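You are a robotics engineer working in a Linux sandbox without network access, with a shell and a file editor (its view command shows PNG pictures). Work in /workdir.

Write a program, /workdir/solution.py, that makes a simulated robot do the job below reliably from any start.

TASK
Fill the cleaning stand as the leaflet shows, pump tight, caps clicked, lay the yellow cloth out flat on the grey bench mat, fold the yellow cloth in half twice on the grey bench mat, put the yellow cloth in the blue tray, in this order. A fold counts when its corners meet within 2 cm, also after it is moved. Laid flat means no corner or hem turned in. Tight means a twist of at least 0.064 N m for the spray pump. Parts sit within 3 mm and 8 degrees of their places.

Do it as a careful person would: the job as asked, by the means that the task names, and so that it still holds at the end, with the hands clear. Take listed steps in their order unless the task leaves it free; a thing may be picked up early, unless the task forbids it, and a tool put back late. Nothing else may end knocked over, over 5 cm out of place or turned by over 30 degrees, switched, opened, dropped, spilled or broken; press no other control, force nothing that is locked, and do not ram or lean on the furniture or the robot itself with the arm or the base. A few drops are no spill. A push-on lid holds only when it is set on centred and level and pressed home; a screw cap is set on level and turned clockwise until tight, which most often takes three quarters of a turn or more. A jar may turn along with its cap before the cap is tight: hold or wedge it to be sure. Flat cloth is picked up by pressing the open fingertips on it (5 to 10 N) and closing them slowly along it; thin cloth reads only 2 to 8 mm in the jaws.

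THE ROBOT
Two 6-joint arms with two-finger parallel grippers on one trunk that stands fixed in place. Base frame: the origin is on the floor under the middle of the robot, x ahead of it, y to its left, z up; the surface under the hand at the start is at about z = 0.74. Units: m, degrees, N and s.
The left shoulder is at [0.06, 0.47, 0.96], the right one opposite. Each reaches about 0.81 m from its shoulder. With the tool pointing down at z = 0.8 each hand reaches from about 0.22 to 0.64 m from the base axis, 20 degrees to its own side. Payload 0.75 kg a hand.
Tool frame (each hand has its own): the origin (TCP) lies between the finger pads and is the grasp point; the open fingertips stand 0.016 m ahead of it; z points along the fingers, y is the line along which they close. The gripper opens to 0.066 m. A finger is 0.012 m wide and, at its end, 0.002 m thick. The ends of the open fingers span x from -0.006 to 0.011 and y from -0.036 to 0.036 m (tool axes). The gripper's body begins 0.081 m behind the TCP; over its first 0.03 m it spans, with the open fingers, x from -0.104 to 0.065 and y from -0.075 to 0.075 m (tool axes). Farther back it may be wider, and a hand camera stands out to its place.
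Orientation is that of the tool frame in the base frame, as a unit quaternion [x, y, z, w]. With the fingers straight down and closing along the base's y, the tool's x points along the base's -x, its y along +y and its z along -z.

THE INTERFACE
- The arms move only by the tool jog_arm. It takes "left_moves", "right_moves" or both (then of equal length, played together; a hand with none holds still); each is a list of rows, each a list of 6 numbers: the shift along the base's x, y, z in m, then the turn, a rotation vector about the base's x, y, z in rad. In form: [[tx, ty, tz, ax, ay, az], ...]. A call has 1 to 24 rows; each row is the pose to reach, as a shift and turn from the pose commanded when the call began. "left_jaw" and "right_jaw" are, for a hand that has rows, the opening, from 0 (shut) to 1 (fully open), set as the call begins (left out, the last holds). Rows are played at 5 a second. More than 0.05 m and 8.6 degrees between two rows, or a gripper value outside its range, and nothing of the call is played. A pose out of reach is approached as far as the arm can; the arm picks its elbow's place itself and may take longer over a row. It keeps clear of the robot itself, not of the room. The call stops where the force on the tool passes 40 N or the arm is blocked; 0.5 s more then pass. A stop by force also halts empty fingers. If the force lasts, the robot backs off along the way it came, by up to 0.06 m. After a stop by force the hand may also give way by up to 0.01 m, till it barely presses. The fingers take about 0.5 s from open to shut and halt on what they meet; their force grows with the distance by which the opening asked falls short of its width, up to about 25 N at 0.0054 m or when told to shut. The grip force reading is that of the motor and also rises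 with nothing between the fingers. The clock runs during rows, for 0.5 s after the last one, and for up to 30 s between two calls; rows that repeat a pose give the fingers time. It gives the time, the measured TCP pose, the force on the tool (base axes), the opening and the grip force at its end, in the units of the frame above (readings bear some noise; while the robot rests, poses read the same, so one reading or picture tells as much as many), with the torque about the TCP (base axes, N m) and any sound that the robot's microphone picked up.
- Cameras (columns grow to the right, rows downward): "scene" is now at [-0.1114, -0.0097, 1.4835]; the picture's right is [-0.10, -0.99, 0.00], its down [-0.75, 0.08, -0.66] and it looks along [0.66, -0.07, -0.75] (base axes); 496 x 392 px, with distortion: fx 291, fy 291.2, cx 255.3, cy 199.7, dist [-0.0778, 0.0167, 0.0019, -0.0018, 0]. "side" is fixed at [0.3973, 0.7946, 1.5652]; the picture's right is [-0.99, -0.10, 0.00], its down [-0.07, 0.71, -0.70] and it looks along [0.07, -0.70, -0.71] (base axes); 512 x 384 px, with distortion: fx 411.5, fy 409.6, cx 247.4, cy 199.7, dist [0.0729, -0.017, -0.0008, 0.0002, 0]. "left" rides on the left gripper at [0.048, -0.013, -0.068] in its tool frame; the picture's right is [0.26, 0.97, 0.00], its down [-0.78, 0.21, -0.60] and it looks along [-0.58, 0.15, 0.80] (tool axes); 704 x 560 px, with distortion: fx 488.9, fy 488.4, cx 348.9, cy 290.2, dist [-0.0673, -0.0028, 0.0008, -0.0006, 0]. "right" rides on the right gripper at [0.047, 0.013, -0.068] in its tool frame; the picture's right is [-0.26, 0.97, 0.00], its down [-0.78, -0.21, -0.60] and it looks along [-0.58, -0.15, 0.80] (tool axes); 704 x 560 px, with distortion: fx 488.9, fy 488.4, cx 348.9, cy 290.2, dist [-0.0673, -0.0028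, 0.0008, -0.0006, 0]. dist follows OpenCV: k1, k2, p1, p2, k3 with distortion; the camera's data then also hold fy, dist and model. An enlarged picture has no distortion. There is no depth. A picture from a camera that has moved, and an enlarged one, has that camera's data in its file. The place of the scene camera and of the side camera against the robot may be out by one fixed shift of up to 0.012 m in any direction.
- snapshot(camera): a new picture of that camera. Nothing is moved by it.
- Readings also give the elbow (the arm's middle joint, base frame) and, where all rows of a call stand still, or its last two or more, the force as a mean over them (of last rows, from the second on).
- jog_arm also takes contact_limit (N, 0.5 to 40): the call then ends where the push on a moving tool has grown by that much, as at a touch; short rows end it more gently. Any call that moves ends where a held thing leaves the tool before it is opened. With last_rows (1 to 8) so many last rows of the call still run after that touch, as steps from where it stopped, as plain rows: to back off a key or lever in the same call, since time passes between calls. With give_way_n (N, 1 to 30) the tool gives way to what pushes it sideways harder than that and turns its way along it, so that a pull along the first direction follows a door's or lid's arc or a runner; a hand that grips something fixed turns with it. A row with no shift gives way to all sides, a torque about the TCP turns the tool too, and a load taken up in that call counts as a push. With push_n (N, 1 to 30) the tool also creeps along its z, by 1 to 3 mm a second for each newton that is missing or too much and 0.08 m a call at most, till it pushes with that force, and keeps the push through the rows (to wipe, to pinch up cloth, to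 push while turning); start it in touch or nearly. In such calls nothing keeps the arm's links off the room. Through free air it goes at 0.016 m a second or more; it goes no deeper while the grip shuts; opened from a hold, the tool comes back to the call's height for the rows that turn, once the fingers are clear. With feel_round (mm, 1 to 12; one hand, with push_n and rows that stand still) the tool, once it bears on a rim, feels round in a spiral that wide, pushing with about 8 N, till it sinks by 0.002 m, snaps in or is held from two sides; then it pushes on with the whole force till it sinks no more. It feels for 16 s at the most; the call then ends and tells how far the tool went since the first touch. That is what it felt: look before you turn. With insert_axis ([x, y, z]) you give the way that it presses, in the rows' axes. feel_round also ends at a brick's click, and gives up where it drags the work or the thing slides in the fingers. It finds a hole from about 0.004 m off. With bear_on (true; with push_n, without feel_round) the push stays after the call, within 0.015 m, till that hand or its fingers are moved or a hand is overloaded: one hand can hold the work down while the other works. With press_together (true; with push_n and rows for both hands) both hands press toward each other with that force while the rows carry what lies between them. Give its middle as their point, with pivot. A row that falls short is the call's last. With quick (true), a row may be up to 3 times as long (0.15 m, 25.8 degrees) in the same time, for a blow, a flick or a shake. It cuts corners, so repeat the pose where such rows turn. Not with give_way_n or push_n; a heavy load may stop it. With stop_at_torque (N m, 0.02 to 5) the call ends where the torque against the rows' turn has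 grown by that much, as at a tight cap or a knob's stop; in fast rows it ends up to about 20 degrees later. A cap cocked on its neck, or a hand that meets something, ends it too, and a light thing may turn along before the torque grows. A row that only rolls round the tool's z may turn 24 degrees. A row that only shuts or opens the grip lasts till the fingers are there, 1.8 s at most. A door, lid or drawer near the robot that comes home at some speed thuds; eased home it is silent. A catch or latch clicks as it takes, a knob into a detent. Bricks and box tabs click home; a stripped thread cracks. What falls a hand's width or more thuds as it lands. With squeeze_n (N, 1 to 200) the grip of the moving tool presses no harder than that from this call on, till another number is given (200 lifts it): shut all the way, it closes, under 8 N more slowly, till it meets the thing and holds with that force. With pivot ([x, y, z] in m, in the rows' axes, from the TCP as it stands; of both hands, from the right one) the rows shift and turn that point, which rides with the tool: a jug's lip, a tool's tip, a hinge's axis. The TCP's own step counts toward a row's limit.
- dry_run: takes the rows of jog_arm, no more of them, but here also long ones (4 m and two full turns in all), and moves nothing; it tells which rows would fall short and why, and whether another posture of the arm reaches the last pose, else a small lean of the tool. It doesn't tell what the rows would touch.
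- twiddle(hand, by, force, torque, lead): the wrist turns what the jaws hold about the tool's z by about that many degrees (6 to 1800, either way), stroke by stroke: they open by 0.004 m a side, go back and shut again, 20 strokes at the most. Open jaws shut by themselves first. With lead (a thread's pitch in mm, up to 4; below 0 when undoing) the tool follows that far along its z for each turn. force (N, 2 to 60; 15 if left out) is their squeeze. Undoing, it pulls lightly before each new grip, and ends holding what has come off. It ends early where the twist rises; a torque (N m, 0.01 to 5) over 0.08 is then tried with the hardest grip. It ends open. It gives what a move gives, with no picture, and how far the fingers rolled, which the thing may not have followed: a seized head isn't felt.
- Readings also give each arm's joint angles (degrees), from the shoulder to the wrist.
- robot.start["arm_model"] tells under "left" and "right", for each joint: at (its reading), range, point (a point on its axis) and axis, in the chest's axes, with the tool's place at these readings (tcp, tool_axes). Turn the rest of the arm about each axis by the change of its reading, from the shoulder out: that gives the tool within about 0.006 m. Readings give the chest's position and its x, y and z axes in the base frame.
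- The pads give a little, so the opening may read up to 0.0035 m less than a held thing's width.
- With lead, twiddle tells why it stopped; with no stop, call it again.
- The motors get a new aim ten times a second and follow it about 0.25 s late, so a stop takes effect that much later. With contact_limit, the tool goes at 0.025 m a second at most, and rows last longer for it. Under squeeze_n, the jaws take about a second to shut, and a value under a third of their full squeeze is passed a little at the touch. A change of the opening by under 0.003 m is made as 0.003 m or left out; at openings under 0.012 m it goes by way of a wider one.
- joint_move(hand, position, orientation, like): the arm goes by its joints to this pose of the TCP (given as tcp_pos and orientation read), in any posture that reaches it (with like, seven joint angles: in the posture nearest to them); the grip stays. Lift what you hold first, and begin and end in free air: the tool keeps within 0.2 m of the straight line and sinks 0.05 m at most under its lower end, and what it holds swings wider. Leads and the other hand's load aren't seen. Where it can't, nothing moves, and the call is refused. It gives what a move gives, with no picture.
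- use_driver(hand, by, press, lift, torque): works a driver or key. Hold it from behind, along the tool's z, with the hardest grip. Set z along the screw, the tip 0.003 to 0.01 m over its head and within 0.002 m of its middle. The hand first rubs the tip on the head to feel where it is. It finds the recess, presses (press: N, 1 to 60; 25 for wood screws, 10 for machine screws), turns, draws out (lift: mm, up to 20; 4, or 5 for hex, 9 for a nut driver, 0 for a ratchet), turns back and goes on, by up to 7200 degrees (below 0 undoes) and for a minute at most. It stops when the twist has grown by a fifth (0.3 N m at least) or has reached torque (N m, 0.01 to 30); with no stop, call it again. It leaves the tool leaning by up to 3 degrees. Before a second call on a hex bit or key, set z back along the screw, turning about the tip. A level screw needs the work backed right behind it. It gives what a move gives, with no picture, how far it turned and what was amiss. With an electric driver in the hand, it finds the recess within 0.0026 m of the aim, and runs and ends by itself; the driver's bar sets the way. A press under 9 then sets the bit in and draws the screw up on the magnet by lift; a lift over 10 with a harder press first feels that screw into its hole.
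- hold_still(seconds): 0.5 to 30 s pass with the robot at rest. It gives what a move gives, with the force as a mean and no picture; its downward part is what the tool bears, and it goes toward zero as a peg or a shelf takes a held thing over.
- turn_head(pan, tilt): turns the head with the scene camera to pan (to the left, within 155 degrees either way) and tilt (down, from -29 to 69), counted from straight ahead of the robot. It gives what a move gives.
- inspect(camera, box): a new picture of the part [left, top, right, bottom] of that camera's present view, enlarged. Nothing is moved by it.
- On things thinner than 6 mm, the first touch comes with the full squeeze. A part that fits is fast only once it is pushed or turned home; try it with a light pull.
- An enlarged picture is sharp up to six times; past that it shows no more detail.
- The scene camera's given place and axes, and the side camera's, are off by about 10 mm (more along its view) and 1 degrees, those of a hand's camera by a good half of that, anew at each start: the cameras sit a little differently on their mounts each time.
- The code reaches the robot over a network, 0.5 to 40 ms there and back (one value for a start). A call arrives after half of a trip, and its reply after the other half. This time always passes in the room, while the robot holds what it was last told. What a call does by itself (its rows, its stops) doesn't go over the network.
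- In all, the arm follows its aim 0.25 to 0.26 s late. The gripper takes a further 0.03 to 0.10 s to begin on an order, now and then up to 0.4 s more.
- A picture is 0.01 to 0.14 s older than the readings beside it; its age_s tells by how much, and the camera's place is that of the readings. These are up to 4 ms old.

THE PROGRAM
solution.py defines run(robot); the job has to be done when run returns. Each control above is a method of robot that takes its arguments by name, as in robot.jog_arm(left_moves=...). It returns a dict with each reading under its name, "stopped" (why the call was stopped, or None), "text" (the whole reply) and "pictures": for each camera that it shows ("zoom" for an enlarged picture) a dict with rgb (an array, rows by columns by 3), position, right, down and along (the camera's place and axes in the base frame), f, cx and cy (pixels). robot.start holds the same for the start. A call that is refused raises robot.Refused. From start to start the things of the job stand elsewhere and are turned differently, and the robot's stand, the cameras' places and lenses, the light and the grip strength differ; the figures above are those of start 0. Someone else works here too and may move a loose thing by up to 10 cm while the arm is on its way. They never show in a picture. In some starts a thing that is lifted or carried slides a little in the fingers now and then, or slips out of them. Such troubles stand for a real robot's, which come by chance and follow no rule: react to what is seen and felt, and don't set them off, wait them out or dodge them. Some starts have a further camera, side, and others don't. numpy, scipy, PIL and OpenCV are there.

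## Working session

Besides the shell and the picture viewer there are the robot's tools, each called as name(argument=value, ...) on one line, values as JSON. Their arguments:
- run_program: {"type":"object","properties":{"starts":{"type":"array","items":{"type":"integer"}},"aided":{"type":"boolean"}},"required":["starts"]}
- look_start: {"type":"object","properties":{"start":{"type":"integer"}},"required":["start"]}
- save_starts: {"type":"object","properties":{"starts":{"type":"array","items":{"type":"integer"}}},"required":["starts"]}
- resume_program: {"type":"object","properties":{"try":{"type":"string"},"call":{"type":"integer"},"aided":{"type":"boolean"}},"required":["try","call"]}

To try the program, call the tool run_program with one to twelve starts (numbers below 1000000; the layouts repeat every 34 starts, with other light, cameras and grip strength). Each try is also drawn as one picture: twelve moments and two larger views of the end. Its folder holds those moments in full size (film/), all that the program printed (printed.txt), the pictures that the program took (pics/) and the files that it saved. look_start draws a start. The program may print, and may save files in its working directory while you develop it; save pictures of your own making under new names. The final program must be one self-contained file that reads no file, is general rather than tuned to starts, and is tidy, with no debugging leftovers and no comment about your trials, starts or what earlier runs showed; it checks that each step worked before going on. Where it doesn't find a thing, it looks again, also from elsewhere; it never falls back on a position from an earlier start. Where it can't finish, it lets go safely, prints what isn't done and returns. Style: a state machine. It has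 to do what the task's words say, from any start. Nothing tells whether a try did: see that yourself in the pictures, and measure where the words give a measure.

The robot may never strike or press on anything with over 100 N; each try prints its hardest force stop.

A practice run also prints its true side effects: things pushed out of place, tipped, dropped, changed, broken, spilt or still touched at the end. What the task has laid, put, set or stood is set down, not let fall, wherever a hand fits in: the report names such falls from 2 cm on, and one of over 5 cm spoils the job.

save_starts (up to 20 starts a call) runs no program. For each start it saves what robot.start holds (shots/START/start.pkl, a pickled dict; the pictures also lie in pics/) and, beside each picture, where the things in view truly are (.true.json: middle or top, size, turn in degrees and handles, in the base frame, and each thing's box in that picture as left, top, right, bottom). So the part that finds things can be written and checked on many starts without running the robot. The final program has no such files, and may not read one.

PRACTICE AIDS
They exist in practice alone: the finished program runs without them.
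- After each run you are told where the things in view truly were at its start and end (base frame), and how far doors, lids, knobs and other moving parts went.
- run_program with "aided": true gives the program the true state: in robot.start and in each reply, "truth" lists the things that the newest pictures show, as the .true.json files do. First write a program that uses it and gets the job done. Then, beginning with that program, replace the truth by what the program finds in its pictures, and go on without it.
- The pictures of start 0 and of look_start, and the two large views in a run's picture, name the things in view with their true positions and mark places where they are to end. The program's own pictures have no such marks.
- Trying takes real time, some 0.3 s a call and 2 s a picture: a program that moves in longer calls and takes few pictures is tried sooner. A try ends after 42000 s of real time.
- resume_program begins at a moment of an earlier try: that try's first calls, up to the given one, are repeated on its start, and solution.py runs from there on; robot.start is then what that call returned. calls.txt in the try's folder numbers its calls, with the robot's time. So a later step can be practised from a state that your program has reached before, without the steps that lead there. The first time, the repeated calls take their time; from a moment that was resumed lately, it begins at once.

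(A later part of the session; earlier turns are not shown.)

```bash
cd /workdir; sed -n 300,600p parts/p85_cloth.py
```

```text
            try:
                pinches, waypoints = (self.plan_hang(place, *corners) if len(corners) == 2 else
                                      cheapest(self.plan_drag, [(hand, place, *corners, stuck) for hand in HANDS]))
            except Trouble:
                continue
            note("  ACTION", worth, [(c.place[:2], c.quality) for c in corners], "stuck", stuck)
            for (hand, near), corner in zip(self.peek(pinches).items(), corners):
                tip = corner.place + corner.inward * 0.006
                seen = near.height_on_ray(outline.view.pose.p, tip)
                if seen is None:
                    raise Trouble("the cloth is not where it was")
                pinches[hand].shift(seen - tip)
            self.take(pinches)
            self.sweep(waypoints)
            if len(corners) == 2:
                self.lay_out(pinches, place, turning_to_square(*corners))
                self.area_when_hung = outline.area * (len(self.holding) == 2)
            self.last_held = [self.tip(hand).p - AHEAD * BITE for hand in self.holding]
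            self.let_go(-AHEAD)
            return
        raise Trouble("no corner of the cloth is within reach")

    def plan_drag(self, hand, place, corner, stuck):
        """One hand draws a corner to the near left of the work place; a stuck cloth is hung and turned on the way."""
        goal, far = place + TRAIL[-1], place + TRAIL[1] if stuck else corner.place
        turning = wrap(bearing(far - goal) - bearing(corner.inward))
        turning = wrap(2 * turning + np.pi) / 2 if stuck else np.clip(turning, -70 * DEG, 70 * DEG)
        pinches = {hand: Pinch(corner.place, corner.inward, self.chance.uniform(0.02, 0.03) if stuck else 0.044)}
        cost, spot = self.plan_pinches(pinches, 15 if stuck else 90, {hand: (goal, turning)}), pinches[hand].spot
        if stuck:
            stations = zip([(spot + place + TRAIL[0]) / 2, *(place + TRAIL)], (0, 0.5, 1, 1, 1))
        else:
            rise = 0.03 + 0.12 * ramp(unit(goal - spot) @ corner.inward, 0, 0.7)
            stations = [(spot + (goal - spot) * share + UP * z, share) for share, z in ((0.2, rise), (0.6, rise), (1, 0))]
        return cost, pinches, [self.posed(pinches, {hand: tip}, turning * share) for tip, share in stations]

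    def plan_hang(self, place, *pair):
        """Both hands lift a corner each, and bring them side by side over the work place."""
        turning, along = turning_to_square(*pair), unit(pair[0].place - pair[1].place)
        if abs(turning) > 125 * DEG:
            raise Trouble("the arms would cross")
        pinches = {}
        for hand, corner in zip(HANDS, pair):
            hem = corner.edges[np.argmax(corner.edges @ along * -SIDE[hand])]
            inward = np.cross(hem, UP) * np.sign(np.cross(hem, UP) @ corner.inward)
            pinches[hand] = Pinch(corner.place + (corner.inward @ hem) * hem * BESIDE * 1.4, inward, BITE)
        self.plan_pinches(pinches, 90, {hand: (place + LEFT * SIDE[hand] * 0.135, turning) for hand in HANDS})
        start, gap = (pinches["left"].spot + pinches["right"].spot) / 2, length(pinches["left"].spot - pinches["right"].spot)
        waypoints = []
        for share, z in ((0, 0.12), (0.3, 0.2), (0.65, 0.27), (1, HANGING + 0.055)):
            middle, half = start + (place + AHEAD * 0.15 - start) * share + UP * z, (gap + (0.19 - gap) * share) / 2
            tips = {hand: middle + rot_z(turning * share) @ along * SIDE[hand] * half for hand in HANDS}
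            waypoints.append(self.posed(pinches, tips, turning * share))
        self.plan_lay(pinches, place, HALF_HEM, turning)
        return pinches, waypoints

    def level_with(self, pinches, place, half, turning, ahead, z):
        """Tool poses for a hem that hangs square to the work place."""
        return self.posed(pinches, {hand: place + [ahead, SIDE[hand] * half, z] for hand in HANDS}, turning)

    def plan_lay(self, pinches, place, half, turning):
        """The way on which the hanging cloth is laid down toward the robot, from as far ahead as there is room."""
        for ahead in np.arange(0.36, 0.265, -0.005):
            swept = patch(place + [0.26, -CLOTH_SIDE / 2, 0.01], AHEAD * (ahead - 0.26), LEFT * CLOTH_SIDE)
            if ahead < 0.285 or self.bench.room(swept, ["cloth", "tray"]).min() > 0.006:
                spots = [(ahead, HANGING + 0.03)] + laying_line(ahead, min(BITE, ahead - 0.28), HANGING)
                with suppress(Trouble):
                    return [self.level_with(pinches, place, half, turning, *spot) for spot in spots]
        raise Trouble("there is no room to lay the cloth out")

    def half_gap(self):
        return length(self.tip("left").p - self.tip("right").p) / 2

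    def pull_taut(self, pinches, place, turning):
        """Take the hands apart till the cloth holds them back; returns whether it did within one side's length."""
        lags = []
        for half in np.arange(0.103, CLOTH_SIDE / 2 + 0.005, 0.007):
            self.sweep([self.level_with(pinches, place, half, turning, 0.15, HANGING + 0.055)])
            lags.append(half - self.half_gap())
            note("  stretch", half * 2e3, self.half_gap() * 2e3)
            if lags[-1] > min(min(lags) + 0.003, 0.006):
                return True
        return False

    def lay_out(self, pinches, place, turning):
        """Pull the held hem taut and lay the cloth down; corners that prove to be opposite are not laid side by side."""
        taut = self.pull_taut(pinches, place, turning)
        probe("hang")
        if not taut:
            self.cell.grip({"left": 0.04}, 2)
            self.holding = ["right"]
            self.park(["left"])
            self.sweep([self.posed({"right": pinches["right"]}, {"right": tip}, turning) for tip in place + TRAIL])
            return
        try:
            waypoints = self.plan_lay(pinches, place, self.half_gap() - 0.001, turning)
        except Trouble:
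            waypoints = self.plan_lay(pinches, place, HALF_HEM, turning)
        note("  lay from", (waypoints[0]["left"] * TIP).p[0] - place[0])
        self.sweep(waypoints[:1], 0.025)
        self.cell.grip(dict.fromkeys(HANDS, 0), 3)
        self.sweep(waypoints[1:], 0.015)
        probe("laid")


# ---------------------------------------------------------------- folding the cloth and putting it away

# For a fold of so many layers: the bite, how far from the corner it is taken, and how far outside the hem the finger starts.
FOLD_PINCH = {1: (BITE, BESIDE, 0.008), 2: (0.048, 0.024, 0.005)}
FLAP_LOSS = {1: 0.0, 2: 0.002}  # by how much the hem lands short of where it was pinched
LEVEL_RUN = {1: 0.028, 2: 0.004}  # the held side comes down at 45 degrees, and is drawn level for this last stretch
# The second fold takes more length from the outer layer than from the inner one. The first fold is made with its upper
# layer that far ahead, so that both ends of the strip share the difference.
LEAD = 0.007
STACK_BITE = 0.052


def folding_way(ends, layers):
    """The way in which the held side goes to meet these ends: to the right for the first fold, ahead for the second."""
    return np.cross(UP, unit(ends[1] - ends[0])) * (-1 if layers == 1 else 1)


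class Folder(Spreader):
    """Folds the flat cloth corner to corner, and lays the folded cloth in the tray."""

    def __init__(self, bench):
        super().__init__(bench)
        self.open_sides = [-LEFT, AHEAD]

    def near_pinches(self, quad, layers, ends=None):
        """Pinches for both hands by the corners of the quad's near side."""
        along, (bite, beside, gap) = unit(quad[1] - quad[0]), FOLD_PINCH[layers]
        pinches = {hand: Pinch(corner + along * SIDE[hand] * beside, np.cross(UP, along), bite, layers, gap)
                   for hand, corner in zip(HANDS, quad)}
        self.plan_pinches(pinches, 15, ends)
        return pinches

    def strip_places(self):
        """The corners of strips that the first fold may leave, pointing ahead, the handiest first."""
        places, near = [], self.near_edge()
        for y, skew in itertools.product(np.arange(-0.15, 0.05, 0.01), np.arange(-24, 1, 6) * DEG):
            ahead, left = heading(skew) * CLOTH_SIDE, heading(skew + np.pi / 2) * CLOTH_SIDE / 2
            corner = np.array([near + left[0] / 2, y, TABLE]) - left / 2
            cost = self.crowding(patch(corner - 0.25 * left, ahead, 1.3 * left)) + 4 * abs(y + 0.06) + 0.8 * abs(skew)
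            places.append((cost, corner + np.array([left, 0 * left, ahead, ahead + left])))
        return [quad for _, quad in sorted(places, key=lambda place: place[0])]

    def half_lay(self, pinches, ends, turning):
        """The way on which a hanging cloth is laid down sideways to its middle, beginning with its hem at these ends."""
        along, half = unit(ends[1] - ends[0]), length(pinches["left"].spot - pinches["right"].spot) / 2
        line = ((-0.045, HANGING + 0.045), (-0.045, HANGING + 0.002), (-0.017, HANGING - 0.01), (0.045, HANGING - 0.04),
                (0.15, 0.118))
        return [self.posed(pinches, {hand: ends.mean(0) + np.cross(UP, along) * back + UP * z - along * SIDE[hand] * half * 0.99
                                     for hand in HANDS}, turning) for back, z in line]

    def plan_first_fold(self, quad):
        """Pinches on the near hem, the way on which the far half is then laid down sideways, and where it ends."""
        for strip in self.strip_places()[:16]:
            ends, along = strip[1:3], unit(strip[2] - strip[1])
            turning = wrap(bearing(along) - bearing(quad[1] - quad[0]))
            with suppress(Trouble):
                self.plan_second_fold(strip)
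                pinches = self.near_pinches(quad, 1, {hand: (end, turning) for hand, end in zip(HANDS, ends)})
                spots = np.array([pinch.spot for pinch in pinches.values()])
                half, above = (spots[0] - spots[1]) / 2, ends.mean(0) - np.cross(UP, along) * 0.045
                rise = [spots.mean(0) + AHEAD * x + UP * z for x, z in ((0.04, 0.13), (0.11, HANGING + 0.03))]
                stations = [(middle, 0) for middle in rise] + [
                    (at_height(rise[1] + (above - rise[1]) * share, TABLE + HANGING + 0.045), share) for share in (1 / 3, 2 / 3)]
                waypoints = [self.posed(pinches, {hand: middle + rot_z(turning * share) @ half * SIDE[hand] * 0.99
                                                  for hand in HANDS}, turning * share) for middle, share in stations]
                return pinches, waypoints + self.half_lay(pinches, ends, turning), ends
        raise Trouble("there is no room to fold the cloth")

    def plan_second_fold(self, quad):
        """Pinches on the strip's near end, the way on which they draw it nearer, and where its far end then is."""
        pinches = self.near_pinches(quad, 2)
        spots, ahead = np.mean([pinch.spot for pinch in pinches.values()], 0), unit(quad[2:].mean(0) - quad[:2].mean(0))
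        shift = ahead * min(0.01, self.near_edge() + 0.01 - spots[0])
        landed, lifted = (self.posed(pinches, {hand: pinch.spot + shift + ahead * x + UP * z for hand, pinch in pinches.items()},
                                     upright=False) for x, z in ((0.18, 0.02), (0, 0.12)))
        return pinches, [lifted], quad[[3, 2]] + shift - ahead * 0.075

    def sight_corner(self, outline, pinch, place, inward):
        """The corner that a pinch belongs to, as the hand's camera sees it; the pinch is moved along with it."""
        (seen,), hems = square_corners([outline], place[None], [inward], 0.025, 0.05)
        note("  corner", hems, (seen - place) * 1e3)
        if hems < 2:
            raise Trouble("the cloth is not where it was")
        pinch.shift(seen - place)
        return seen

    def sight_ends(self, ends, reach, layers, cameras=("scene", *HANDS)):
        """Where the ends of the side that lies on the table are, as far as these cameras see them."""
        along, way, outlines = unit(ends[1] - ends[0]), folding_way(ends, layers), []
        for camera in cameras:
            view = self.cell.view(camera, ends if camera == "scene" else None, 0.08)
            with suppress(Trouble):
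                outlines.append(Outline(view, layers))
        seen, hems = square_corners(outlines, ends, [unit(along * side - way) for side in (1, -1)], reach, 0.04)
        note("  ends", hems, (seen - ends)[:, :2] * 1e3)
        probe("ends", seen)
        return seen

    def follow_ends(self, ends, layers):
        """The ends, as far as the folding has dragged them along; the fingers are too near to show more."""
        way = folding_way(ends, layers)
        return ends + np.outer((self.sight_ends(ends, 0.02, layers, HANDS) - ends) @ way, way)

    def take_corners(self, quad, pinches):
        """Take the near side, and note how far from its corners each hand holds it; returns the side's length."""
        along, inward = unit(quad[1] - quad[0]), pinches["left"].inward
        corners = [self.sight_corner(near, pinches[hand], corner, unit(inward + along * SIDE[hand]))
                   for (hand, near), corner in zip(self.peek(pinches).items(), quad)]
        probe("corners", corners)
        self.take(pinches)
        for pinch, corner in zip(pinches.values(), corners):
            pinch.flap, pinch.beside = (pinch.pinned - corner) @ inward, (pinch.pinned - corner) @ along
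        note("  flaps", {h: (p.flap * 1e3, p.beside * 1e3, self.cell.arms[h].width * 1e3) for h, p in pinches.items()})
        return length(corners[1] - corners[0])

    def short_of(self, pinches, ends, back):
        """Tool poses that far short of those from which the held corners drop onto the ends."""
        layers, along = pinches["left"].layers, unit(ends[1] - ends[0])
        way, z = folding_way(ends, layers), TABLE + 0.021 + 2 * layers * LAYER + max(back - LEVEL_RUN[layers], 0) * (back > 0)
        tips = {hand: at_height(end + along * (pinch.beside + LEAD * (layers == 1))
                                - way * (pinch.flap - FLAP_LOSS[layers] + back), z)
                for (hand, pinch), end in zip(pinches.items(), ends)}
        turning = wrap(bearing(np.cross(UP, along)) - bearing(pinches["left"].inward))
        return self.posed(pinches, tips, turning, upright=layers == 1)

    def draw_over(self, pinches, ends, *backs):
        self.sweep([self.short_of(pinches, ends, back) for back in backs], 0.013)

    def land(self, pinches, ends, width):
        """Draw the held side over the lying half, and again where that has been dragged along; returns its ends."""
        layers = pinches["left"].layers
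        for reach, backs in ((0.07, [0.125]), (0.025, [0.08, 0.05, 0.028])):
            ends = self.sight_ends(ends, reach, layers)
            if layers == 2:
                ends[0] = ends[1] + unit(ends[0] - ends[1]) * width
            self.draw_over(pinches, ends, *backs)
        ends = self.follow_ends(ends, layers)
        self.draw_over(pinches, ends, 0.012, 0)
        for _ in range(2):
            aimed, ends = ends, self.follow_ends(ends, layers)
            if length(ends - aimed).max() < 0.005:
                break
            self.draw_over(pinches, ends, 0.05, 0.028, 0.012, 0)
        return ends

    def fold(self, quad, pinches, waypoints, ends):
        """Take the near side along the waypoints, and lay it down so that the corners meet."""
        layers = pinches["left"].layers
        note("  FOLD", layers, ends)
        width = self.take_corners(quad, pinches)
        self.sweep(waypoints[:-4], 0.025)
        self.sweep(waypoints[-4:], 0.015)
        ends = self.land(pinches, ends, width)
        probe("folded", (pinches, ends))
        self.open_sides[layers - 1] = folding_way(ends, layers)
        self.let_go(self.open_sides[layers - 1])
        probe("released")

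    def stow(self, outline):
        """Lift the folded cloth by its four corners and lay it down along the tray's diagonal."""
        quad, tray = outline.quad(), self.bench.things["tray"].pose
        corner = quad[(quad @ sum(self.open_sides)).argmax()]
        inward, diagonal = unit(quad.mean(0) - corner), 2 * length(quad.mean(0) - corner)
        way = max((tray.R @ heading(angle * DEG) for angle in range(45, 360, 90)), key=lambda way: -way @ inward)
        turning = wrap(bearing(-way) - bearing(inward))
        pinch = Pinch(corner, inward, STACK_BITE, 4)
        pinches, hanging = {"right": pinch}, diagonal - STACK_BITE
        self.plan_pinches(pinches, 15, {"right": (tray.p, turning)})
        waypoints = [self.posed(pinches, {"right": pinch.spot + inward * 0.03 + UP * (hanging + 0.05)})]
        line = [(0.125, hanging + 0.04)] + laying_line(0.125, STACK_BITE - 0.01 - diagonal / 2, hanging)
        waypoints += [self.posed(pinches, {"right": tray.p - way * back + UP * (z + 0.016)}, turning) for back, z in line]
        self.sight_corner(self.peek(pinches)["right"], pinch, corner, inward)
        self.take(pinches)
        self.sweep(waypoints[:1], 0.015)
        probe("stack up")
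        self.sweep(waypoints[1:2], 0.02)
        self.sweep(waypoints[2:], 0.012)
        probe("stack down")
        self.let_go(way)
        probe("released")
        self.open_sides = [rot_z(turning) @ side for side in self.open_sides]
```

```bash
cd /workdir; cat parts/p55_things.py; cat parts/p60_see.py
```

```text
# ---------------------------------------------------------------- the things of the job

class Rest:
    """A way in which a thing may rest on the table, with the spots of colour that it then shows.

    A spot is (x, y, z, radius, colour) in mm, before the thing is turned to one of its yaws; the
    radius brings the spot round to the side that faces the camera. Blanks are spots just beside
    the thing, which lack its first colour.
    """

    def __init__(self, pose, spots, blanks, yaws=(0,)):
        self.pose, self.spots, self.yaws = pose, spots, np.array(yaws) * DEG
        self.blanks = [(x, y, *spots[0][2:]) for x, y in blanks]


def around(reach):
    return [(reach, 0), (-reach, 0), (0, reach), (0, -reach)]


def standing(shape, bands, foot=0):
    spots = [(0, 0, foot + z, radius, colour) for radius, z, colour in bands]
    return Rest(Pose(UP * foot * MM, np.eye(3)), spots, around(shape.radius / MM + 12))


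def in_block(shape, bands):
    return standing(shape, bands, HOLE_FLOOR / MM)


def upside_down(shape, bands):
    return Rest(Pose(UP * shape.height, rot_y(np.pi)), standing(shape, bands).spots, around(shape.radius / MM + 12))


def lying(shape, bands, pitch=0):
    R = rot_y((90 + pitch) * DEG)
    lowest = (shape.profile[:, 1] * R[2, 2] - shape.profile[:, 0] * np.cos(pitch * DEG)).min()
    pose = Pose([-bands[0][1] * MM, 0, -lowest], R)
    spots = [(*(pose.world(UP * z * MM) / MM), 0, colour) for _, z, colour in bands]
    return Rest(pose, spots, around(shape.radius / MM + 12)[2:], range(0, 360, 10))


def head_down(shape, bands):
    return lying(shape, bands, 4)


class Part:
    """A loose part: its shape, its bands of colour as (radius, height, colour), and its rests, the likeliest first.

    Each grip is (height on the part, distance ahead of the TCP) in mm; only the first serves for mounting it.
    Under its squeeze, a soft part keeps only a share of its width.
    """

    def __init__(self, shape, bands, rests, grips, squeeze, share=1.0):
        self.shape, self.bands, self.squeeze = shape, bands, squeeze
        self.held_shape = Squeezed(shape, share)
        self.rests = [rest(shape, bands) for rest in rests]
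        self.grips = np.array(grips) * MM
        self.skin = shape.skin()


class Grip:
    """A hold on a part, with the fingers leaning off its axis; held is the part's pose in the tool's axes."""

    def __init__(self, name, lean, height, ahead, aside=0.003):
        self.name, self.part, self.height = name, PARTS[name], height
        self.width = 2 * self.part.shape.radius_at(height)
        R = rot_y(np.pi + lean)
        self.held = Pose([aside, 0, ahead] - R[:, 2] * height, R)

    def opening(self, gap):
        return min(self.width + gap, JAW_SPAN)


HOLE_FLOOR = 4 * MM
PARTS = {
    "dust blower": Part(
        Turned([(14.3, 0), (14.8, 1), (14.8, 21.4), (20, 32.4), (22.8, 43.6), (21.8, 55.4), (15.6, 67.4),
                (6.4, 76.5), (5.4, 78.4), (4.7, 86.1), (2.4, 92.2), (1.6, 118)], [(5.4, 78.4)]),
        [(22, 48, "orange"), (14.8, 12, "orange"), (12, 70, "orange"), (4, 86, "dark")],
        (standing, lying), grips=[(46, 7)], squeeze=10, share=0.905),
    "dust brush": Part(
        Turned([(6.7, 0), (6.7, 84.4), (8.3, 99.4), (8, 106.2), (4.2, 110)], [(6.7, 70), (6.7, 84.4)]),
        [(6.7, 40, "red"), (6.7, 60, "red"), (8, 98, "dark")],
        (in_block, lying), grips=[(60, 6)], squeeze=18),
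    "green cap": Part(
        Turned([(12.6, 0), (12.6, 15), (11.8, 16)], [(11.8, 16)], 1.5),
        [(0, 15, "green"), (12.6, 7, "green")],
        (standing, lying, upside_down), grips=[(9.5, 11)], squeeze=20),
    "blue cap": Part(
        Turned([(11, 0), (11, 19.1), (9.5, 21.5)], [(9.5, 21.5)], 1.5),
        [(0, 20, "blue"), (11, 9, "blue")],
        (standing, lying, upside_down), grips=[(12.5, 10)], squeeze=20),
    "spray bottle": Part(
        Turned([(15.8, 0), (16.8, 1), (16.8, 61.2), (16.6, 63.6), (14.4, 68.4), (8.5, 71.8), (8.5, 81.6)],
               [(16.8, 25.4), (16.8, 59.2), (6.2, 81.6)]),
        [(16.8, 34, "navy"), (16.8, 52, "navy"), (13, 69, "white")],
        (standing, lying), grips=[(48, 5)], squeeze=15),
    "spray pump": Part(
        Turned([(1.3, 0), (1.3, 45), (3.6, 48.5), (3.6, 58.5), (11.2, 58.5), (11.2, 70.5), (9, 72), (9, 76),
                (6.6, 76.5), (6.6, 88.5)], spacing=1.5),
        [(11.2, 66, "black"), (11.2, 61, "black"), (6.6, 83, "white")],
        (head_down,), grips=[(64.5, 10), (84, 12.5)], squeeze=20),
    "swab tube": Part(
        Turned([(11.7, 0), (12.2, 0.7), (12.2, 66.8), (10.8, 67.8), (10.8, 75)], [(12.2, 29.2), (12.2, 59)]),
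        [(0, 75, "white"), (12.2, 14, "dim")],
        (standing, lying), grips=[(52, 6)], squeeze=15),
}

# Where each part goes, in the leaflet's order: on what, how high on it, and the height of the rim that it passes.
MOUNTS = {"spray bottle": ("stand", 4, 26.5), "spray pump": ("spray bottle", 20, 81.6),
          "blue cap": ("spray pump", 71, 88.5), "dust brush": ("stand", 4, 26.5), "swab tube": ("stand", 4, 26.5),
          "green cap": ("swab tube", 66.5, 75), "dust blower": ("stand", 4, 26.5)}
HOLES = {"spray bottle": (-62.3, 4.4, 17.5), "dust brush": (-14, 4.4, 7.2),
         "swab tube": (22, 4.4, 12.4), "dust blower": (68.2, 4.4, 15.3)}
UNTURNED = Pose(np.zeros(3), np.eye(3))
FIXTURES = {
    "stand": (Slab((200, 67, 26.5), 5, list(HOLES.values())),
              Rest(UNTURNED, [(x, y, 26, 0, "dark") for x in range(-90, 91, 36) for y in (-20, 0, 25)],
                   [(x, y) for x in (-80, 0, 80) for y in (-70, 45)] + [(x, y) for x in (-114, 114) for y in (-15, 15)],
                   range(-126, -53, 3))),
    "block": (Slab((110, 48, 24), 4),
              Rest(UNTURNED, [(x, y, 22, 0, "wood") for x in (-46, 0, 46) for y in (-16, 16)],
                   [(x, y) for x in (-40, 40) for y in (-50, 50)] + [(-70, 0), (70, 0)], range(-180, 0, 5))),
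    "tray": (Tray((210, 210, 22), 14, spacing=6),
             Rest(UNTURNED, [(x, y, 14, 0, "blue") for x in (-88, 0, 88) for y in (-88, 0, 88)],
                  around(124), range(-45, 45, 5))),
}
POST = Turned([(11, 0), (11, 64)])
LEAFLET, LEAFLET_LEAN = Slab((282, 420, 4), 0, spacing=12), 20 * DEG


def seat_of(name, base):
    """The pose of a part that is mounted on its base."""
    return base.pose * Pose(np.r_[HOLES.get(name, (0, 0))[:2], MOUNTS[name][1]] * MM, np.eye(3))


def entry_of(name):
    """How far a part goes in, from the rim to its seat."""
    return (MOUNTS[name][2] - MOUNTS[name][1]) * MM


def sits_right(name, thing, seat):
    """Whether the part is in its seat; the pump sits loosely, and may lean, till it is screwed on."""
    off = thing.point(entry_of(name)) - seat.world(UP * entry_of(name))
    slack, lean = (2, 25 * DEG) if name == "spray pump" else (1, 7 * DEG)
    return max(length(off[:2]) / 0.004, off[2] / 0.005) < slack and angle_between(thing.pose.R[:, 2], UP) < lean


def wobble(shift, rise, tilt):
    return twists(np.diag([shift, shift, rise]), np.eye(3)[:2] * tilt)


# ---------------------------------------------------------------- finding things

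HUES = {"blue": (-0.47, 0.36, 0.13), "navy": (-0.25, 0.21, 0.1), "green": (-0.57, -0.42, 0.18),
        "orange": (0.74, -1.05, 0.25), "red": (0.9, -0.25, 0.22), "wood": (0.25, -0.31, 0.1),
        "yellow": (0.16, -1.0, 0.3)}
DARKNESS = {"dark": (-0.35, -0.7), "black": (-0.65, -1.05)}
CELL = 0.004
CELLS = np.stack(np.meshgrid(np.arange(0.14, 0.76, CELL), np.arange(-0.68, 0.68, CELL), [TABLE], indexing="ij"), -1)[:, :, 0]
MID_BENCH = CELLS[35:120:2, 80:260:2].reshape(-1, 3)


def cell_values(grid, points):
    """The values that a map of the bench's cells has under these points."""
    index = np.clip(np.rint((points[..., :2] - CELLS[0, 0, :2]) / CELL).astype(int), 0, np.array(grid.shape) - 1)
    return grid[index[..., 0], index[..., 1]]


def ramp(values, low, high):
    return np.clip((values - low) / (high - low), 0, 1)


def tones(view):
    """Redness, blueness and brightness of each pixel, as logarithms against the grey mat."""
    if "tones" not in view.cache:
        rgb = cv2.GaussianBlur(view.rgb.astype(np.float32), (0, 0), 0.8)
        pixels = view.project(MID_BENCH)
        seen = view.pick(rgb, pixels[view.shows(pixels)])
        seen = seen[(seen.mean(1) > 70) & (np.ptp(seen, axis=1) < 0.22 * seen.mean(1))]
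        mat = np.median(seen, 0) if len(seen) > 20 else np.full(3, 128, np.float32)
        red, green, blue = cv2.split(np.log(rgb / mat + 0.04))
        view.cache["tones"] = np.dstack([red - green, blue - green, np.maximum(np.maximum(red, green), blue)])
    return view.cache["tones"]


def likeness(tone, colour):
    """How well, from 0 to 1, these tones match that colour."""
    redness, blueness, bright = np.moveaxis(tone, -1, 0)
    if colour in HUES:
        red, blue, spread = HUES[colour]
        off = ((redness - red) ** 2 + (blueness - blue) ** 2) / (2 * spread ** 2)
        return np.exp(-off ** 2) * ramp(bright, -1.5, -1.1)
    tint = np.hypot(redness, blueness)
    if colour in DARKNESS:
        return ramp(bright, *DARKNESS[colour]) * ramp(tint, 0.5, 0.3)
    brightness = {"white": ramp(bright, 0.08, 0.3), "grey": ramp(bright, -0.7, -0.4),
                  "dim": ramp(bright, 0, -0.2) * ramp(bright, -1.0, -0.7)}
    return brightness[colour] * ramp(tint, 0.2, 0.1)


def votes(views, cells, z, radius, colour):
    """For each of the cells, the share of the views that see that colour at that height over it."""
    total, count = np.zeros(cells.shape[:2]), np.full(cells.shape[:2], 0.1 + 0.02 * len(views))
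    for view in views:
        points = cells + UP * z * MM
        if radius:
            points = points + unit((view.pose.p - cells) * [1, 1, 0]) * radius * MM
        pixels = view.project(points)
        shown = view.shows(pixels, 2)
        total[shown] += likeness(view.pick(tones(view), pixels[shown]), colour)
        count += shown
    return (total / count).astype(np.float32)


def likely_poses(rest, views, allowed, count):
    """The allowed places where a resting thing's colours show best, as (score, pose); blanks count on open ground only."""
    border = int(max(np.hypot(*spot[:2]) for spot in rest.spots + rest.blanks) * MM / CELL) + 2
    window = tuple(slice(max(0, along.min() - border), along.max() + border) for along in np.nonzero(allowed))
    cells, allowed = CELLS[window], allowed[window]
    maps = {kind: votes(views, cells, *kind) for kind in {spot[2:] for spot in rest.spots}}

    ground = ndimage.binary_erosion(allowed, iterations=3, border_value=1) | ~ndimage.binary_fill_holes(allowed)

    def mean_of(spots, yaw, weight=1):
        shifts = [rot_z(yaw) @ [x, y, 0] * MM / CELL for x, y, *_ in spots]
        return np.mean([cv2.warpAffine(maps[spot[2:]] * weight, np.float32([[1, 0, -shift[1]], [0, 1, -shift[0]]]),
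                                       allowed.shape[::-1]) for spot, shift in zip(spots, shifts)], 0)

    groups = [[spot for spot in rest.spots if spot[4] == colour] for colour in {spot[4] for spot in rest.spots}]
    scores = np.array([np.prod([mean_of(group, yaw) for group in groups], 0) ** (1 / len(groups))
                       - mean_of(rest.blanks, yaw, ground) for yaw in rest.yaws])
    best = cv2.GaussianBlur(scores.max(0), (0, 0), 0.8) * allowed
    peaks = np.argwhere((best == ndimage.maximum_filter(best, 7)) & (best > 0.08))
    peaks = peaks[np.argsort(-best[tuple(peaks.T)])[:count]]
    return [(best[i, j], Pose(cells[i, j], rot_z(rest.yaws[scores[:, i, j].argmax()])) * rest.pose) for i, j in peaks]


def colour_share(name, thing, views, others=()):
    """How well a part's bands of colour show where it is supposed to be; None if they are out of sight."""
    found = []
    for view in views:
        for radius, z, colour in PARTS[name].bands:
            centre, axis = thing.point(z * MM), thing.pose.R[:, 2]
            point = (centre + unit(np.cross(axis, np.cross(view.pose.p - centre, axis))) * radius * MM)[None]
            if view.shows(view.project(point), 3)[0] and not thing.covered(point, view, others)[0]:
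                found.append(likeness(view.pick(tones(view), view.project(point)), colour)[0])
    return np.mean(found) if found else None


def table_freedom(thing, shift):
    """How a thing that rests on the table may be off its supposed pose."""
    axis = thing.pose.R[:, 2]
    shifts = np.diag([shift, shift, 1.0 * MM])
    if is_lying(thing):
        return twists(shifts, [UP * 8 * DEG, np.cross(UP, axis) * 2 * DEG], axis * thing.shape.height * 0.6)
    if isinstance(thing.shape, Slab):
        return twists(shifts, [UP * 3 * DEG])
    return twists(shifts, np.eye(3)[:2] * 0.3 * DEG)


def home_in(thing, views, others=(), reach=6 * MM):
    """Fit a resting thing that is known to about that reach; returns the share of its edges that show."""
    take_best(thing, views, level_search(reach, max(1.0 * MM, reach / 7)), others, reach / 3)
    if is_lying(thing):
        take_best(thing, views, twists(np.outer(np.arange(-18, 19) * MM, thing.pose.R[:, 2] * [1, 1, 0])), others)
    if isinstance(thing.shape, Slab) or is_lying(thing):
        step = min(1.5 * DEG, 1.2 * MM / thing.shape.radius)
        take_best(thing, views, grid_of(yaw_search(thing, 7 * step, step), level_search(2 * MM, 1 * MM)), others)
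    return fit_edges(thing, views, table_freedom(thing, 3 * MM), others)


def is_lying(thing):
    return abs(thing.pose.R[2, 2]) < 0.7


def yaw_search(thing, reach, step):
    return twists(turns=np.outer(np.arange(-reach, reach + step / 2, step), UP),
                  about=thing.pose.R[:, 2] * thing.shape.height * 0.7)


def best_heading(thing, pivot, views, others):
    """The lying thing, turned about the pivot and shifted a little to where its edges show best."""
    def trial(yaw):
        choice = Thing(thing.shape, Pose(pivot, rot_z(yaw)) * thing.pose.shifted(-pivot))
        tries = grid_of(yaw_search(choice, 8 * DEG, 4 * DEG), level_search(10 * MM, 2.5 * MM))
        return take_best(choice, views, tries, others, 2 * MM), choice

    choices = [choice for _, choice in sorted(map(trial, np.arange(0, 360, 20) * DEG), key=lambda pair: -pair[0])[:4]]
    return max(choices, key=lambda choice: home_in(choice, views, others, 3 * MM))


def sharpest(views, point, count):
    """The views that show the point, the sharpest first."""
    showing = [view for view in views if view.shows(view.project(point[None]), 10)[0]]
    return sorted(showing, key=lambda view: view.pixel_size(point))[:count]


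def search(shape, rest, views, allowed, others=(), count=3):
    """The best match for a resting thing on the allowed cells, as (colour score, share of edges, thing)."""
    found = []
    for score, pose in likely_poses(rest, views, allowed, count):
        if not found or score > 0.5 * found[0][0]:
            thing = Thing(shape, pose)
            near = sharpest(views, thing.point(shape.height / 2), 5)
            if is_lying(thing):
                thing = best_heading(thing, (pose * rest.pose.inverse()).p, near[:4], others)
            found.append((score, home_in(thing, near, others, 14 * MM if isinstance(shape, Slab) else 6 * MM), thing))
    return max(found, key=lambda match: match[0] * match[1], default=(0, 0, None))


def find_mat(views):
    """The cells of the grey mat, with what stands on it."""
    grey = (votes(views, CELLS, 0, 0, "grey") > 0.5).astype(np.uint8)
    _, labels, stats, _ = cv2.connectedComponentsWithStats(cv2.morphologyEx(grey, cv2.MORPH_OPEN, np.ones((5, 5))))
    if len(stats) < 2:
        raise Trouble("the grey mat is not in sight")
    cells = np.argwhere(labels == 1 + stats[1:, cv2.CC_STAT_AREA].argmax())
    near = cells[cells[:, 0] < cells[:, 0].min() + 0.25 / CELL]
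    mat = np.zeros(grey.shape, bool)
    mat[int(np.percentile(near[:, 0], 0.6)):, near[:, 1].min():int(np.percentile(near[:, 1], 99.8)) + 1] = True
    return mat


def find_leaflet(landmarks, stand, mat, view):
    """The leaflet behind the stand: on the plane of most landmarks there, where the view shows print."""
    points = landmarks[(landmarks[:, 2] > TABLE + 0.03) & (length((landmarks - stand)[:, :2]) < 0.4)] - stand

    def support(plane):
        return np.sum(np.abs(points @ heading(plane[0]) - points[:, 2] * np.tan(LEAFLET_LEAN) - plane[1]) < 0.003)

    yaw, depth = max(itertools.product(np.arange(-30, 31) * DEG, np.arange(0.03, 0.26, 0.003)), key=support)
    R = rot_z(yaw) @ rot_y(LEAFLET_LEAN - np.pi / 2)
    middle = stand + heading(yaw) * depth + R @ (LEAFLET.size * [0.5, 0, -1])
    sides = np.arange(-0.5, 0.35, 0.003)
    sheet = middle + sides[:, None, None] * R[:, 1] + np.arange(-0.1, 0.08, 0.003)[:, None] * R[:, 0]
    busy = np.tanh(sample(length(np.concatenate(gradients(view, 1.0), 2)), view.project(sheet)) / 3).mean(1)
    busy[sheet[:, 0, 1] > CELLS[mat][:, 1].max() + 0.02] = 0
    side = sides[ndimage.uniform_filter1d(busy, int(LEAFLET.size[1] / 0.003), mode="constant").argmax()]
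    leaflet = Thing(LEAFLET, Pose(middle + side * R[:, 1], R))
    take_best(leaflet, [view], twists(np.outer(np.arange(-0.04, 0.02, 0.002), R[:, 1])))
    return leaflet
```

```bash
cd /workdir/dev; cat e_common.py e_probe.py e9.py; cat dv.py; cat mk.py; cat ed.py
```

```text
import os
S=int(os.getcwd().split('start')[-1])
def rep(c,h,tag='',goal=None):
    a=c.arms[h]; m=(goal or a.pose).offset_to(a.pose)
    note(tag,'p',a.pose.p*1e3,'err',m[:3]*1e3,m[3:]/DEG,'lag',(a.aim-a.q)/DEG,'F',TAP.last.get(h+'_contact_force'),'T',TAP.last.get(h+'_wrist_torque'),'w',a.width)
def begin(robot):
    c=Cell(robot); b=Bench(c)
    for h in HANDS: c.anchor(h,PARKED[h])
    b.survey(); v=c.calibration.values
    note('cal',v[:6]/DEG,v[6:9]/MM,v[12:18]/DEG,v[18:21]/MM,v[24:27]/MM,v[27:]/DEG)
    pickle.dump(v,open('cal.pkl','wb')); save(b)
    for n,t in b.things.items():
        if n in robot.truth and n in PARTS: note('found',n,(t.point(t.shape.height/2)-robot.truth[n]['centre'])*1e3)
    note('missing',set(PARTS)-set(b.things))
    return c,b
def save(b):
    os.makedirs('state',exist_ok=True)
    pickle.dump(dict(things={n:(t.pose.p,t.pose.R) for n,t in b.things.items()},mounted=b.mounted,mat=b.mat,heap=b.heap,cal=b.cell.calibration.values),open('state/%04d.pkl'%TAP.n,'wb'))
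def shape_of(n): return PARTS[n].shape if n in PARTS else FIXTURES[n][0] if n in FIXTURES else POST if n=='post' else LEAFLET
def restore(b,f):
    d=pickle.load(open(f,'rb')); b.things={n:Thing(shape_of(n),Pose(*v)) for n,v in d['things'].items()}; b.mounted=d['mounted']; b.mat=d['mat']; b.heap=d['heap']
    if b.cell: b.cell.calibration.values[:]=d['cal']
def tru(n):
    t=TAP.truth.get(n); return t and (t['centre'],t['tilt'],t['yaw'],t['foot_top_z'])
def cloth_truth(tag):
    t=TAP.truth.get('yellow cloth')
    if not t: return
    C=np.array(t['own_corners']); D=length(C[:,None]-C[None])
    note('  TRUE',tag,'open',t['lies_open'],'top',t['top_z'],(C*1e3).ravel().round().astype(int),'d01 12 23 30 02 13',(D[[0,1,2,3,0,1],[1,2,3,0,2,3]]*1e3).round().astype(int))
def probe(tag,name=None):
    c,b=JOB.cell,JOB.bench
    if tag=='survey':
        v=c.calibration.values; pickle.dump(v,open('cal.pkl','wb')); save(b)
        note('  found',[(n[-6:],((t.point(t.shape.height/2)-TAP.truth[n]['centre'])*1e3).round(1).tolist()) for n,t in b.things.items() if n in TAP.truth and n in PARTS],'missing',set(PARTS)-set(b.things))
    elif tag=='twist':
        T=TAP.last['left_wrist_torque']; a=c.arms['left']; lag=(a.aim-a.q)[5]/DEG
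        c.view('scene',b.things['spray bottle'].point(0.06),0.07); p,bo=TAP.truth.get('spray pump'),TAP.truth.get('spray bottle')
        if p and bo: note('  TRUE twist Tz',T[2],'lag %.2f'%lag,'pump',p['yaw'],'bottle',bo['yaw'],'rel',(p['yaw']-bo['yaw']+180)%360-180,'z',p['centre'][2],bo['centre'][2],'tilt',p['tilt'],bo['tilt'])
    elif tag=='mounted':
        save(b)
        if TAP.truth: note('  TRUE',name,tru(name),tru(MOUNTS[name][0]))
    else:
        F=JOB.folder; ev=dict(tag=tag,n=TAP.n,folds=JOB.folds_made,tips={h:(F.tip(h).p,F.tip(h).R) for h in HANDS},w={h:a.width for h,a in c.arms.items()})
        if tag=='folded': ev.update(ends=name[1],flap={h:(p.flap,p.beside) for h,p in name[0].items()})
        elif name is not None: ev['data']=np.array(name)
        if tag=='judge': save(b)
        elif tag=='released':
            for h in HANDS:
                if length(c.arms[h].pose.p-PARKED[h].p)>0.05: c.view(h)
        elif tag in ('folded','stack up','stack down','hang') and TAP.truth:
            tips=[a.pose.p for h,a in c.arms.items() if h in F.holding]
            pts=np.array(tips+[np.array(p) for p in TAP.truth['yellow cloth']['own_corners']]+[at_height(p,TABLE) for p in tips])
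            c.view('scene',pts,0.05)
        t=TAP.truth.get('yellow cloth') if TAP.truth else None
        if t: ev['C']=np.array(t['own_corners'])
        if tag in ('judge','laid','hang','stack up','stack down'): cloth_truth(tag)
        pickle.dump(ev,open('events.pkl','ab'))
exec(open('/workdir/dev/e_common.py').read())
exec(open('/workdir/dev/e_probe.py').read())
def exp(robot):
    global JOB
    JOB=Job(robot)
    may=JOB.may_try; JOB.may_try=lambda a,n=None: may(a,n) and (TAP.t<650 or a in('fold','stow') and TAP.t<800)
    JOB.run()
"""offline helpers: views from a run's log"""
import build,pickle,cv2,numpy as np
from harness import read_log
from mont import mont
sol=build.load(); globals().update({k:v for k,v in sol.__dict__.items() if not k.startswith('__')})
class Run:
    def __init__(s,name,cal=None):
        s.dir='/workdir/runs/'+name; s.L=read_log(s.dir); s.cal=Calibration(); s.cal.values=pickle.load(open(cal or s.dir+'/cal.pkl','rb'))
        s.q=[]; q={}; s.T=[]; T={}; s.w=[]; w={}
        for n,e in s.L:
            for h in HANDS:
                if h+'_tcp_pos' in e: q[h]=read_joints(h,e); w[h]=e[h+'_grip_width']
            for t in e.get('truth',[]): T[t['name']]=t
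            s.q.append(dict(q)); s.T.append(dict(T)); s.w.append(dict(w))
    def tool(s,n,h): return forward(h,s.q[n][h]+s.cal.offsets(h))
    def view(s,n):
        e=s.L[n][1]; cam=e['args']['camera']; p=dict(list(e['pics'].values())[0]); p['rgb']=np.ascontiguousarray(cv2.imread(s.dir+'/img/%04d.png'%n)[...,::-1])
        bs=given_pose(p) if cam=='scene' else s.q[n][cam]; return View(p,cam,bs,s.cal.camera_pose(cam,bs))
    def shots(s): return [n for n,(name,e) in enumerate(s.L) if name in('snapshot','inspect')]
def draw(im,v,pts,col=(0,0,255),closed=False,k=1):
    cv2.polylines(im,[np.rint(((v.project(np.asarray(pts))+0.5)*k-0.5)*16).astype(np.int32)],closed,col,1,cv2.LINE_AA,4)
def bgr(v,k=1,g=1):
    im=np.ascontiguousarray((255*(v.rgb[...,::-1]/255)**g).astype(np.uint8)); return im if k==1 else cv2.resize(im,None,fx=k,fy=k,interpolation=cv2.INTER_CUBIC)
def masked(R,n):
    v=R.view(n); P=[]
    for h in HANDS:
        p=arm_pieces(h,R.q[n][h]+R.cal.offsets(h),R.w[n][h]); P+=p[:6] if h==v.camera else p
    hide_pieces(v,P); return v
def dots(im,v,th,col=(0,0,255),k=1,others=()):
    for p in (v.project(th.edges(v,others)[0])+0.5)*k-0.5: cv2.circle(im,tuple(np.rint(p*16).astype(int)),10,col,-1,cv2.LINE_AA,4)

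def shape_of(n): return PARTS[n].shape if n in PARTS else FIXTURES[n][0] if n in FIXTURES else POST if n=='post' else LEAFLET
def restored(f):
    b=Bench(None); d=pickle.load(open(f,'rb')); b.things={n:Thing(shape_of(n),Pose(*v)) for n,v in d['things'].items()}; b.mounted=d['mounted']; b.mat=d['mat']; b.heap=d['heap']; return b
"""mk.py exp.py -> solution.py = parts + experiment (which defines exp(robot))"""
import sys,build
src=build.source().replace('def run(robot)','def run_job(robot)')
src+='\n\nimport sys,traceback,pickle,time\nsys.path.insert(0,"/workdir/dev")\nfrom harness import Tap\ncv2.setNumThreads(1)\n'+open(sys.argv[1]).read()+'''
def run(robot):
    global note,TAP
    TAP=Tap(robot); note=TAP.note
    try: exp(TAP)
    except Exception: note(traceback.format_exc())
    TAP.end()
'''
open('/workdir/solution.py','w').write(src); compile(src,'solution.py','exec')
def sub(f,a,b):
    f='/workdir/parts/'+[x for x in __import__('os').listdir('/workdir/parts') if x.startswith(f)][0]
    s=open(f).read(); assert s.count(a)==1,(f,s.count(a),a); open(f,'w').write(s.replace(a,b))
def cut(f,a,z,b):
    """replace from a up to (not including) z"""
    f='/workdir/parts/'+[x for x in __import__('os').listdir('/workdir/parts') if x.startswith(f)][0]
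    s=open(f).read(); assert s.count(a)==1,(f,s.count(a),a); i=s.index(a); j=s.index(z,i+1) if z else len(s); open(f,'w').write(s[:i]+b+s[j:])
```

```bash
cd /workdir/dev; cat t_plan.py | head -50; cat t_tw.py; python3 t_tw.py 016 017 020 021 2>&1 | tail -45
```

```text
"""plan the whole stand phase on all layouts, from the true places"""
from dv import *
from tab import truth
import time,sys
np.set_printoptions(precision=0,suppress=True,linewidth=200)
def layout(s):
    T=truth(s); b=Bench(None)
    tr=np.array(T['blue tray']['centre']) if 'blue tray' in T else np.array(T['grey bench mat']['top'])-[0.15,0.31,0]; tr[2]=TABLE
    b.things['stand']=Thing(FIXTURES['stand'][0],Pose(tr+[0.097,0.577,0],rot_z(-np.pi/2))); b.things['tray']=Thing(FIXTURES['tray'][0],Pose(tr,np.eye(3)))
    L=T.get('leaflet',dict(centre=tr+[0.28,0.5,0],yaw=-90)); yaw=(L['yaw']+90)*DEG; R=rot_z(yaw)@rot_y(-70*DEG)
    b.things['leaflet']=Thing(LEAFLET,Pose(at_height(L['centre'],0.8725)-0.048*heading(yaw),R))
    B=T['drilled block']; b.things['block']=Thing(FIXTURES['block'][0],Pose(at_height(B['centre'],TABLE),rot_z(B['yaw']*DEG)))
    b.things['post']=Thing(POST,Pose(at_height(2*np.array(B['centre'])-T['dust brush']['centre'],TABLE),np.eye(3)))
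    for n,P in PARTS.items():
        t=T[n]
        if n=='spray pump':
            p=Pose([0,0,TABLE],rot_z(t['yaw']*DEG))*P.rests[0].pose; p=p.shifted((t['centre']-p.world(UP*0.044))*[1,1,0])
        else: p=Pose(at_height(t['centre'],t['foot_top_z'][0]),np.eye(3))
        b.things[n]=Thing(P.shape,p)
    d=CELLS-tr; b.mat=(d[...,0]>-0.187)&(d[...,1]>-0.13)&(d[...,1]<0.755)
    m=np.zeros(b.mat.shape,np.uint8); C=np.array(T['yellow cloth']['corners']+T['yellow cloth']['own_corners'])
    cv2.fillConvexPoly(m,cv2.convexHull(np.rint((C[:,:2]-CELLS[0,0,:2])/CELL)[:,::-1].astype(np.int32)),1)
    b.heap=np.minimum(0.006*m+ndimage.distance_transform_edt(m)*CELL,0.055); return b,tr
if __name__=='__main__':
  for s in (map(int,sys.argv[1:]) if len(sys.argv)>1 else range(34)):
    b,tr=layout(s); F=Fitter(b); out='%2d %.2f '%(s,tr[1]); t0=time.time(); cur=dict(PARKED)
    for name in MOUNTS:
        out+='| '
        for k in range(3):
            try: t,d=F.plan(name)
            except Trouble as e: out+='FAIL '; d=True; break
            out+='%s%d/%d:%d '%(t.hand[0].upper(),round(angle_between(t.pick.tool.R[:,2],-UP)/DEG),round(angle_between(t.place.tool.R[:,2],-UP)/DEG),t.cost)
            try:
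                F.planner.route(t.hand,cur[t.hand],t.pick.tool*HOVER,t.grip.opening(t.pick.gap))
                F.planner.route(t.hand,t.pick.tool.shifted(UP*0.03),t.place.tool.shifted(UP*(0.025+entry_of(name)*d)),t.grip.width,t.grip)
            except Trouble as e: out+='NOROUTE '
            cur=dict(PARKED); cur[t.hand]=t.place.tool*HOVER
            b.things[name].pose=t.place.tool*t.grip.held
            if d: break
        b.things[name].pose=seat_of(name,b.things[MOUNTS[name][0]])
    print(out,'%.0fs'%(time.time()-t0),flush=True)
import sys,glob,re
from dv import *
np.set_printoptions(precision=0,suppress=True,linewidth=200)
for run in sys.argv[1:]:
  for d in sorted(glob.glob(f'/workdir/runs/{run}_start*')):
    N=open(d+'/notes.txt').read(); tw=[(int(m[0]),m[1]) for m in re.findall(r'\[(\d+) \d+s\]   twisted (.*)',N)]
    if not tw: continue
    R=Run(d.split('/')[-1]); n=[a for a,_ in tw]; T=[R.tool(k,'left') for k in n]
    lean=np.array([angle_between(t.R[:,2],-UP)/DEG for t in T]); F=np.array([length(np.array(R.L[k][1]['left_contact_force'])) for k in n])
    err=np.array([[float(x) for x in re.findall(r'\[(.*?)\]',s)[0].split()] for _,s in tw])
    tr=np.array([[float(x) for x in m] for m in re.findall(r'pump (\S+) bottle (\S+) rel \S+ z (\S+) (\S+) tilt (\S+)',N)])
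    db=(np.diff(tr[:,1])+180)%360-180; dp=(np.diff(tr[:,0])+180)%360-180
    t=[int(x) for x in re.findall(r'\[\d+ (\d+)s\]   twisted',N)]
    print(d[14:],'x %.0f'%(T[0].p[0]*1e3),'lean %.0f'%np.median(lean),'bend',np.percentile([R.q[k]['left'][2]/DEG for k in n],[0,100]),'F',np.percentile(F,[50,100]),'dz %.1f'%err[:,2].mean(),'dxy %.1f'%length(err[:,:2]).mean(),'pump %d bottle %d'%(-dp.sum(),-db.sum()),'zb',np.percentile(tr[:,3]*1e3,[50,100]),'seat',(tr[[0,-1],2]-tr[[0,-1],3])*1e3,'cut',N.count('Trouble in tighten'),'force',N.count('(left hand): the force on the tool passed'),'t',t[-1]-t[0])
Traceback (most recent call last):
  File "/workdir/dev/t_tw.py", line 12, in <module>
    db=(np.diff(tr[:,1])+180)%360-180; dp=(np.diff(tr[:,0])+180)%360-180
                ~~^^^^^
IndexError: too many indices for array: array is 1-dimensional, but 2 were indexed
```

```bash
cd /workdir/dev; python3 tn.py 021_42 0 40 | cut -c1-220 | head -50
```

```text
[0 0s] STATE survey None
[7 8s] Trouble in survey: the move was stopped: a pose was out of reach.
[7 8s] STATE recover None
[9 11s] Traceback (most recent call last): File "solution.py", line 3102, in run try: exp(TAP) ~~~^^^^^ File "solution.py", line 3097, in exp JOB.run() ~~~~~~~^^ File "solution.py", line 289
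[9 11s] END wall 29 cpu 1
```

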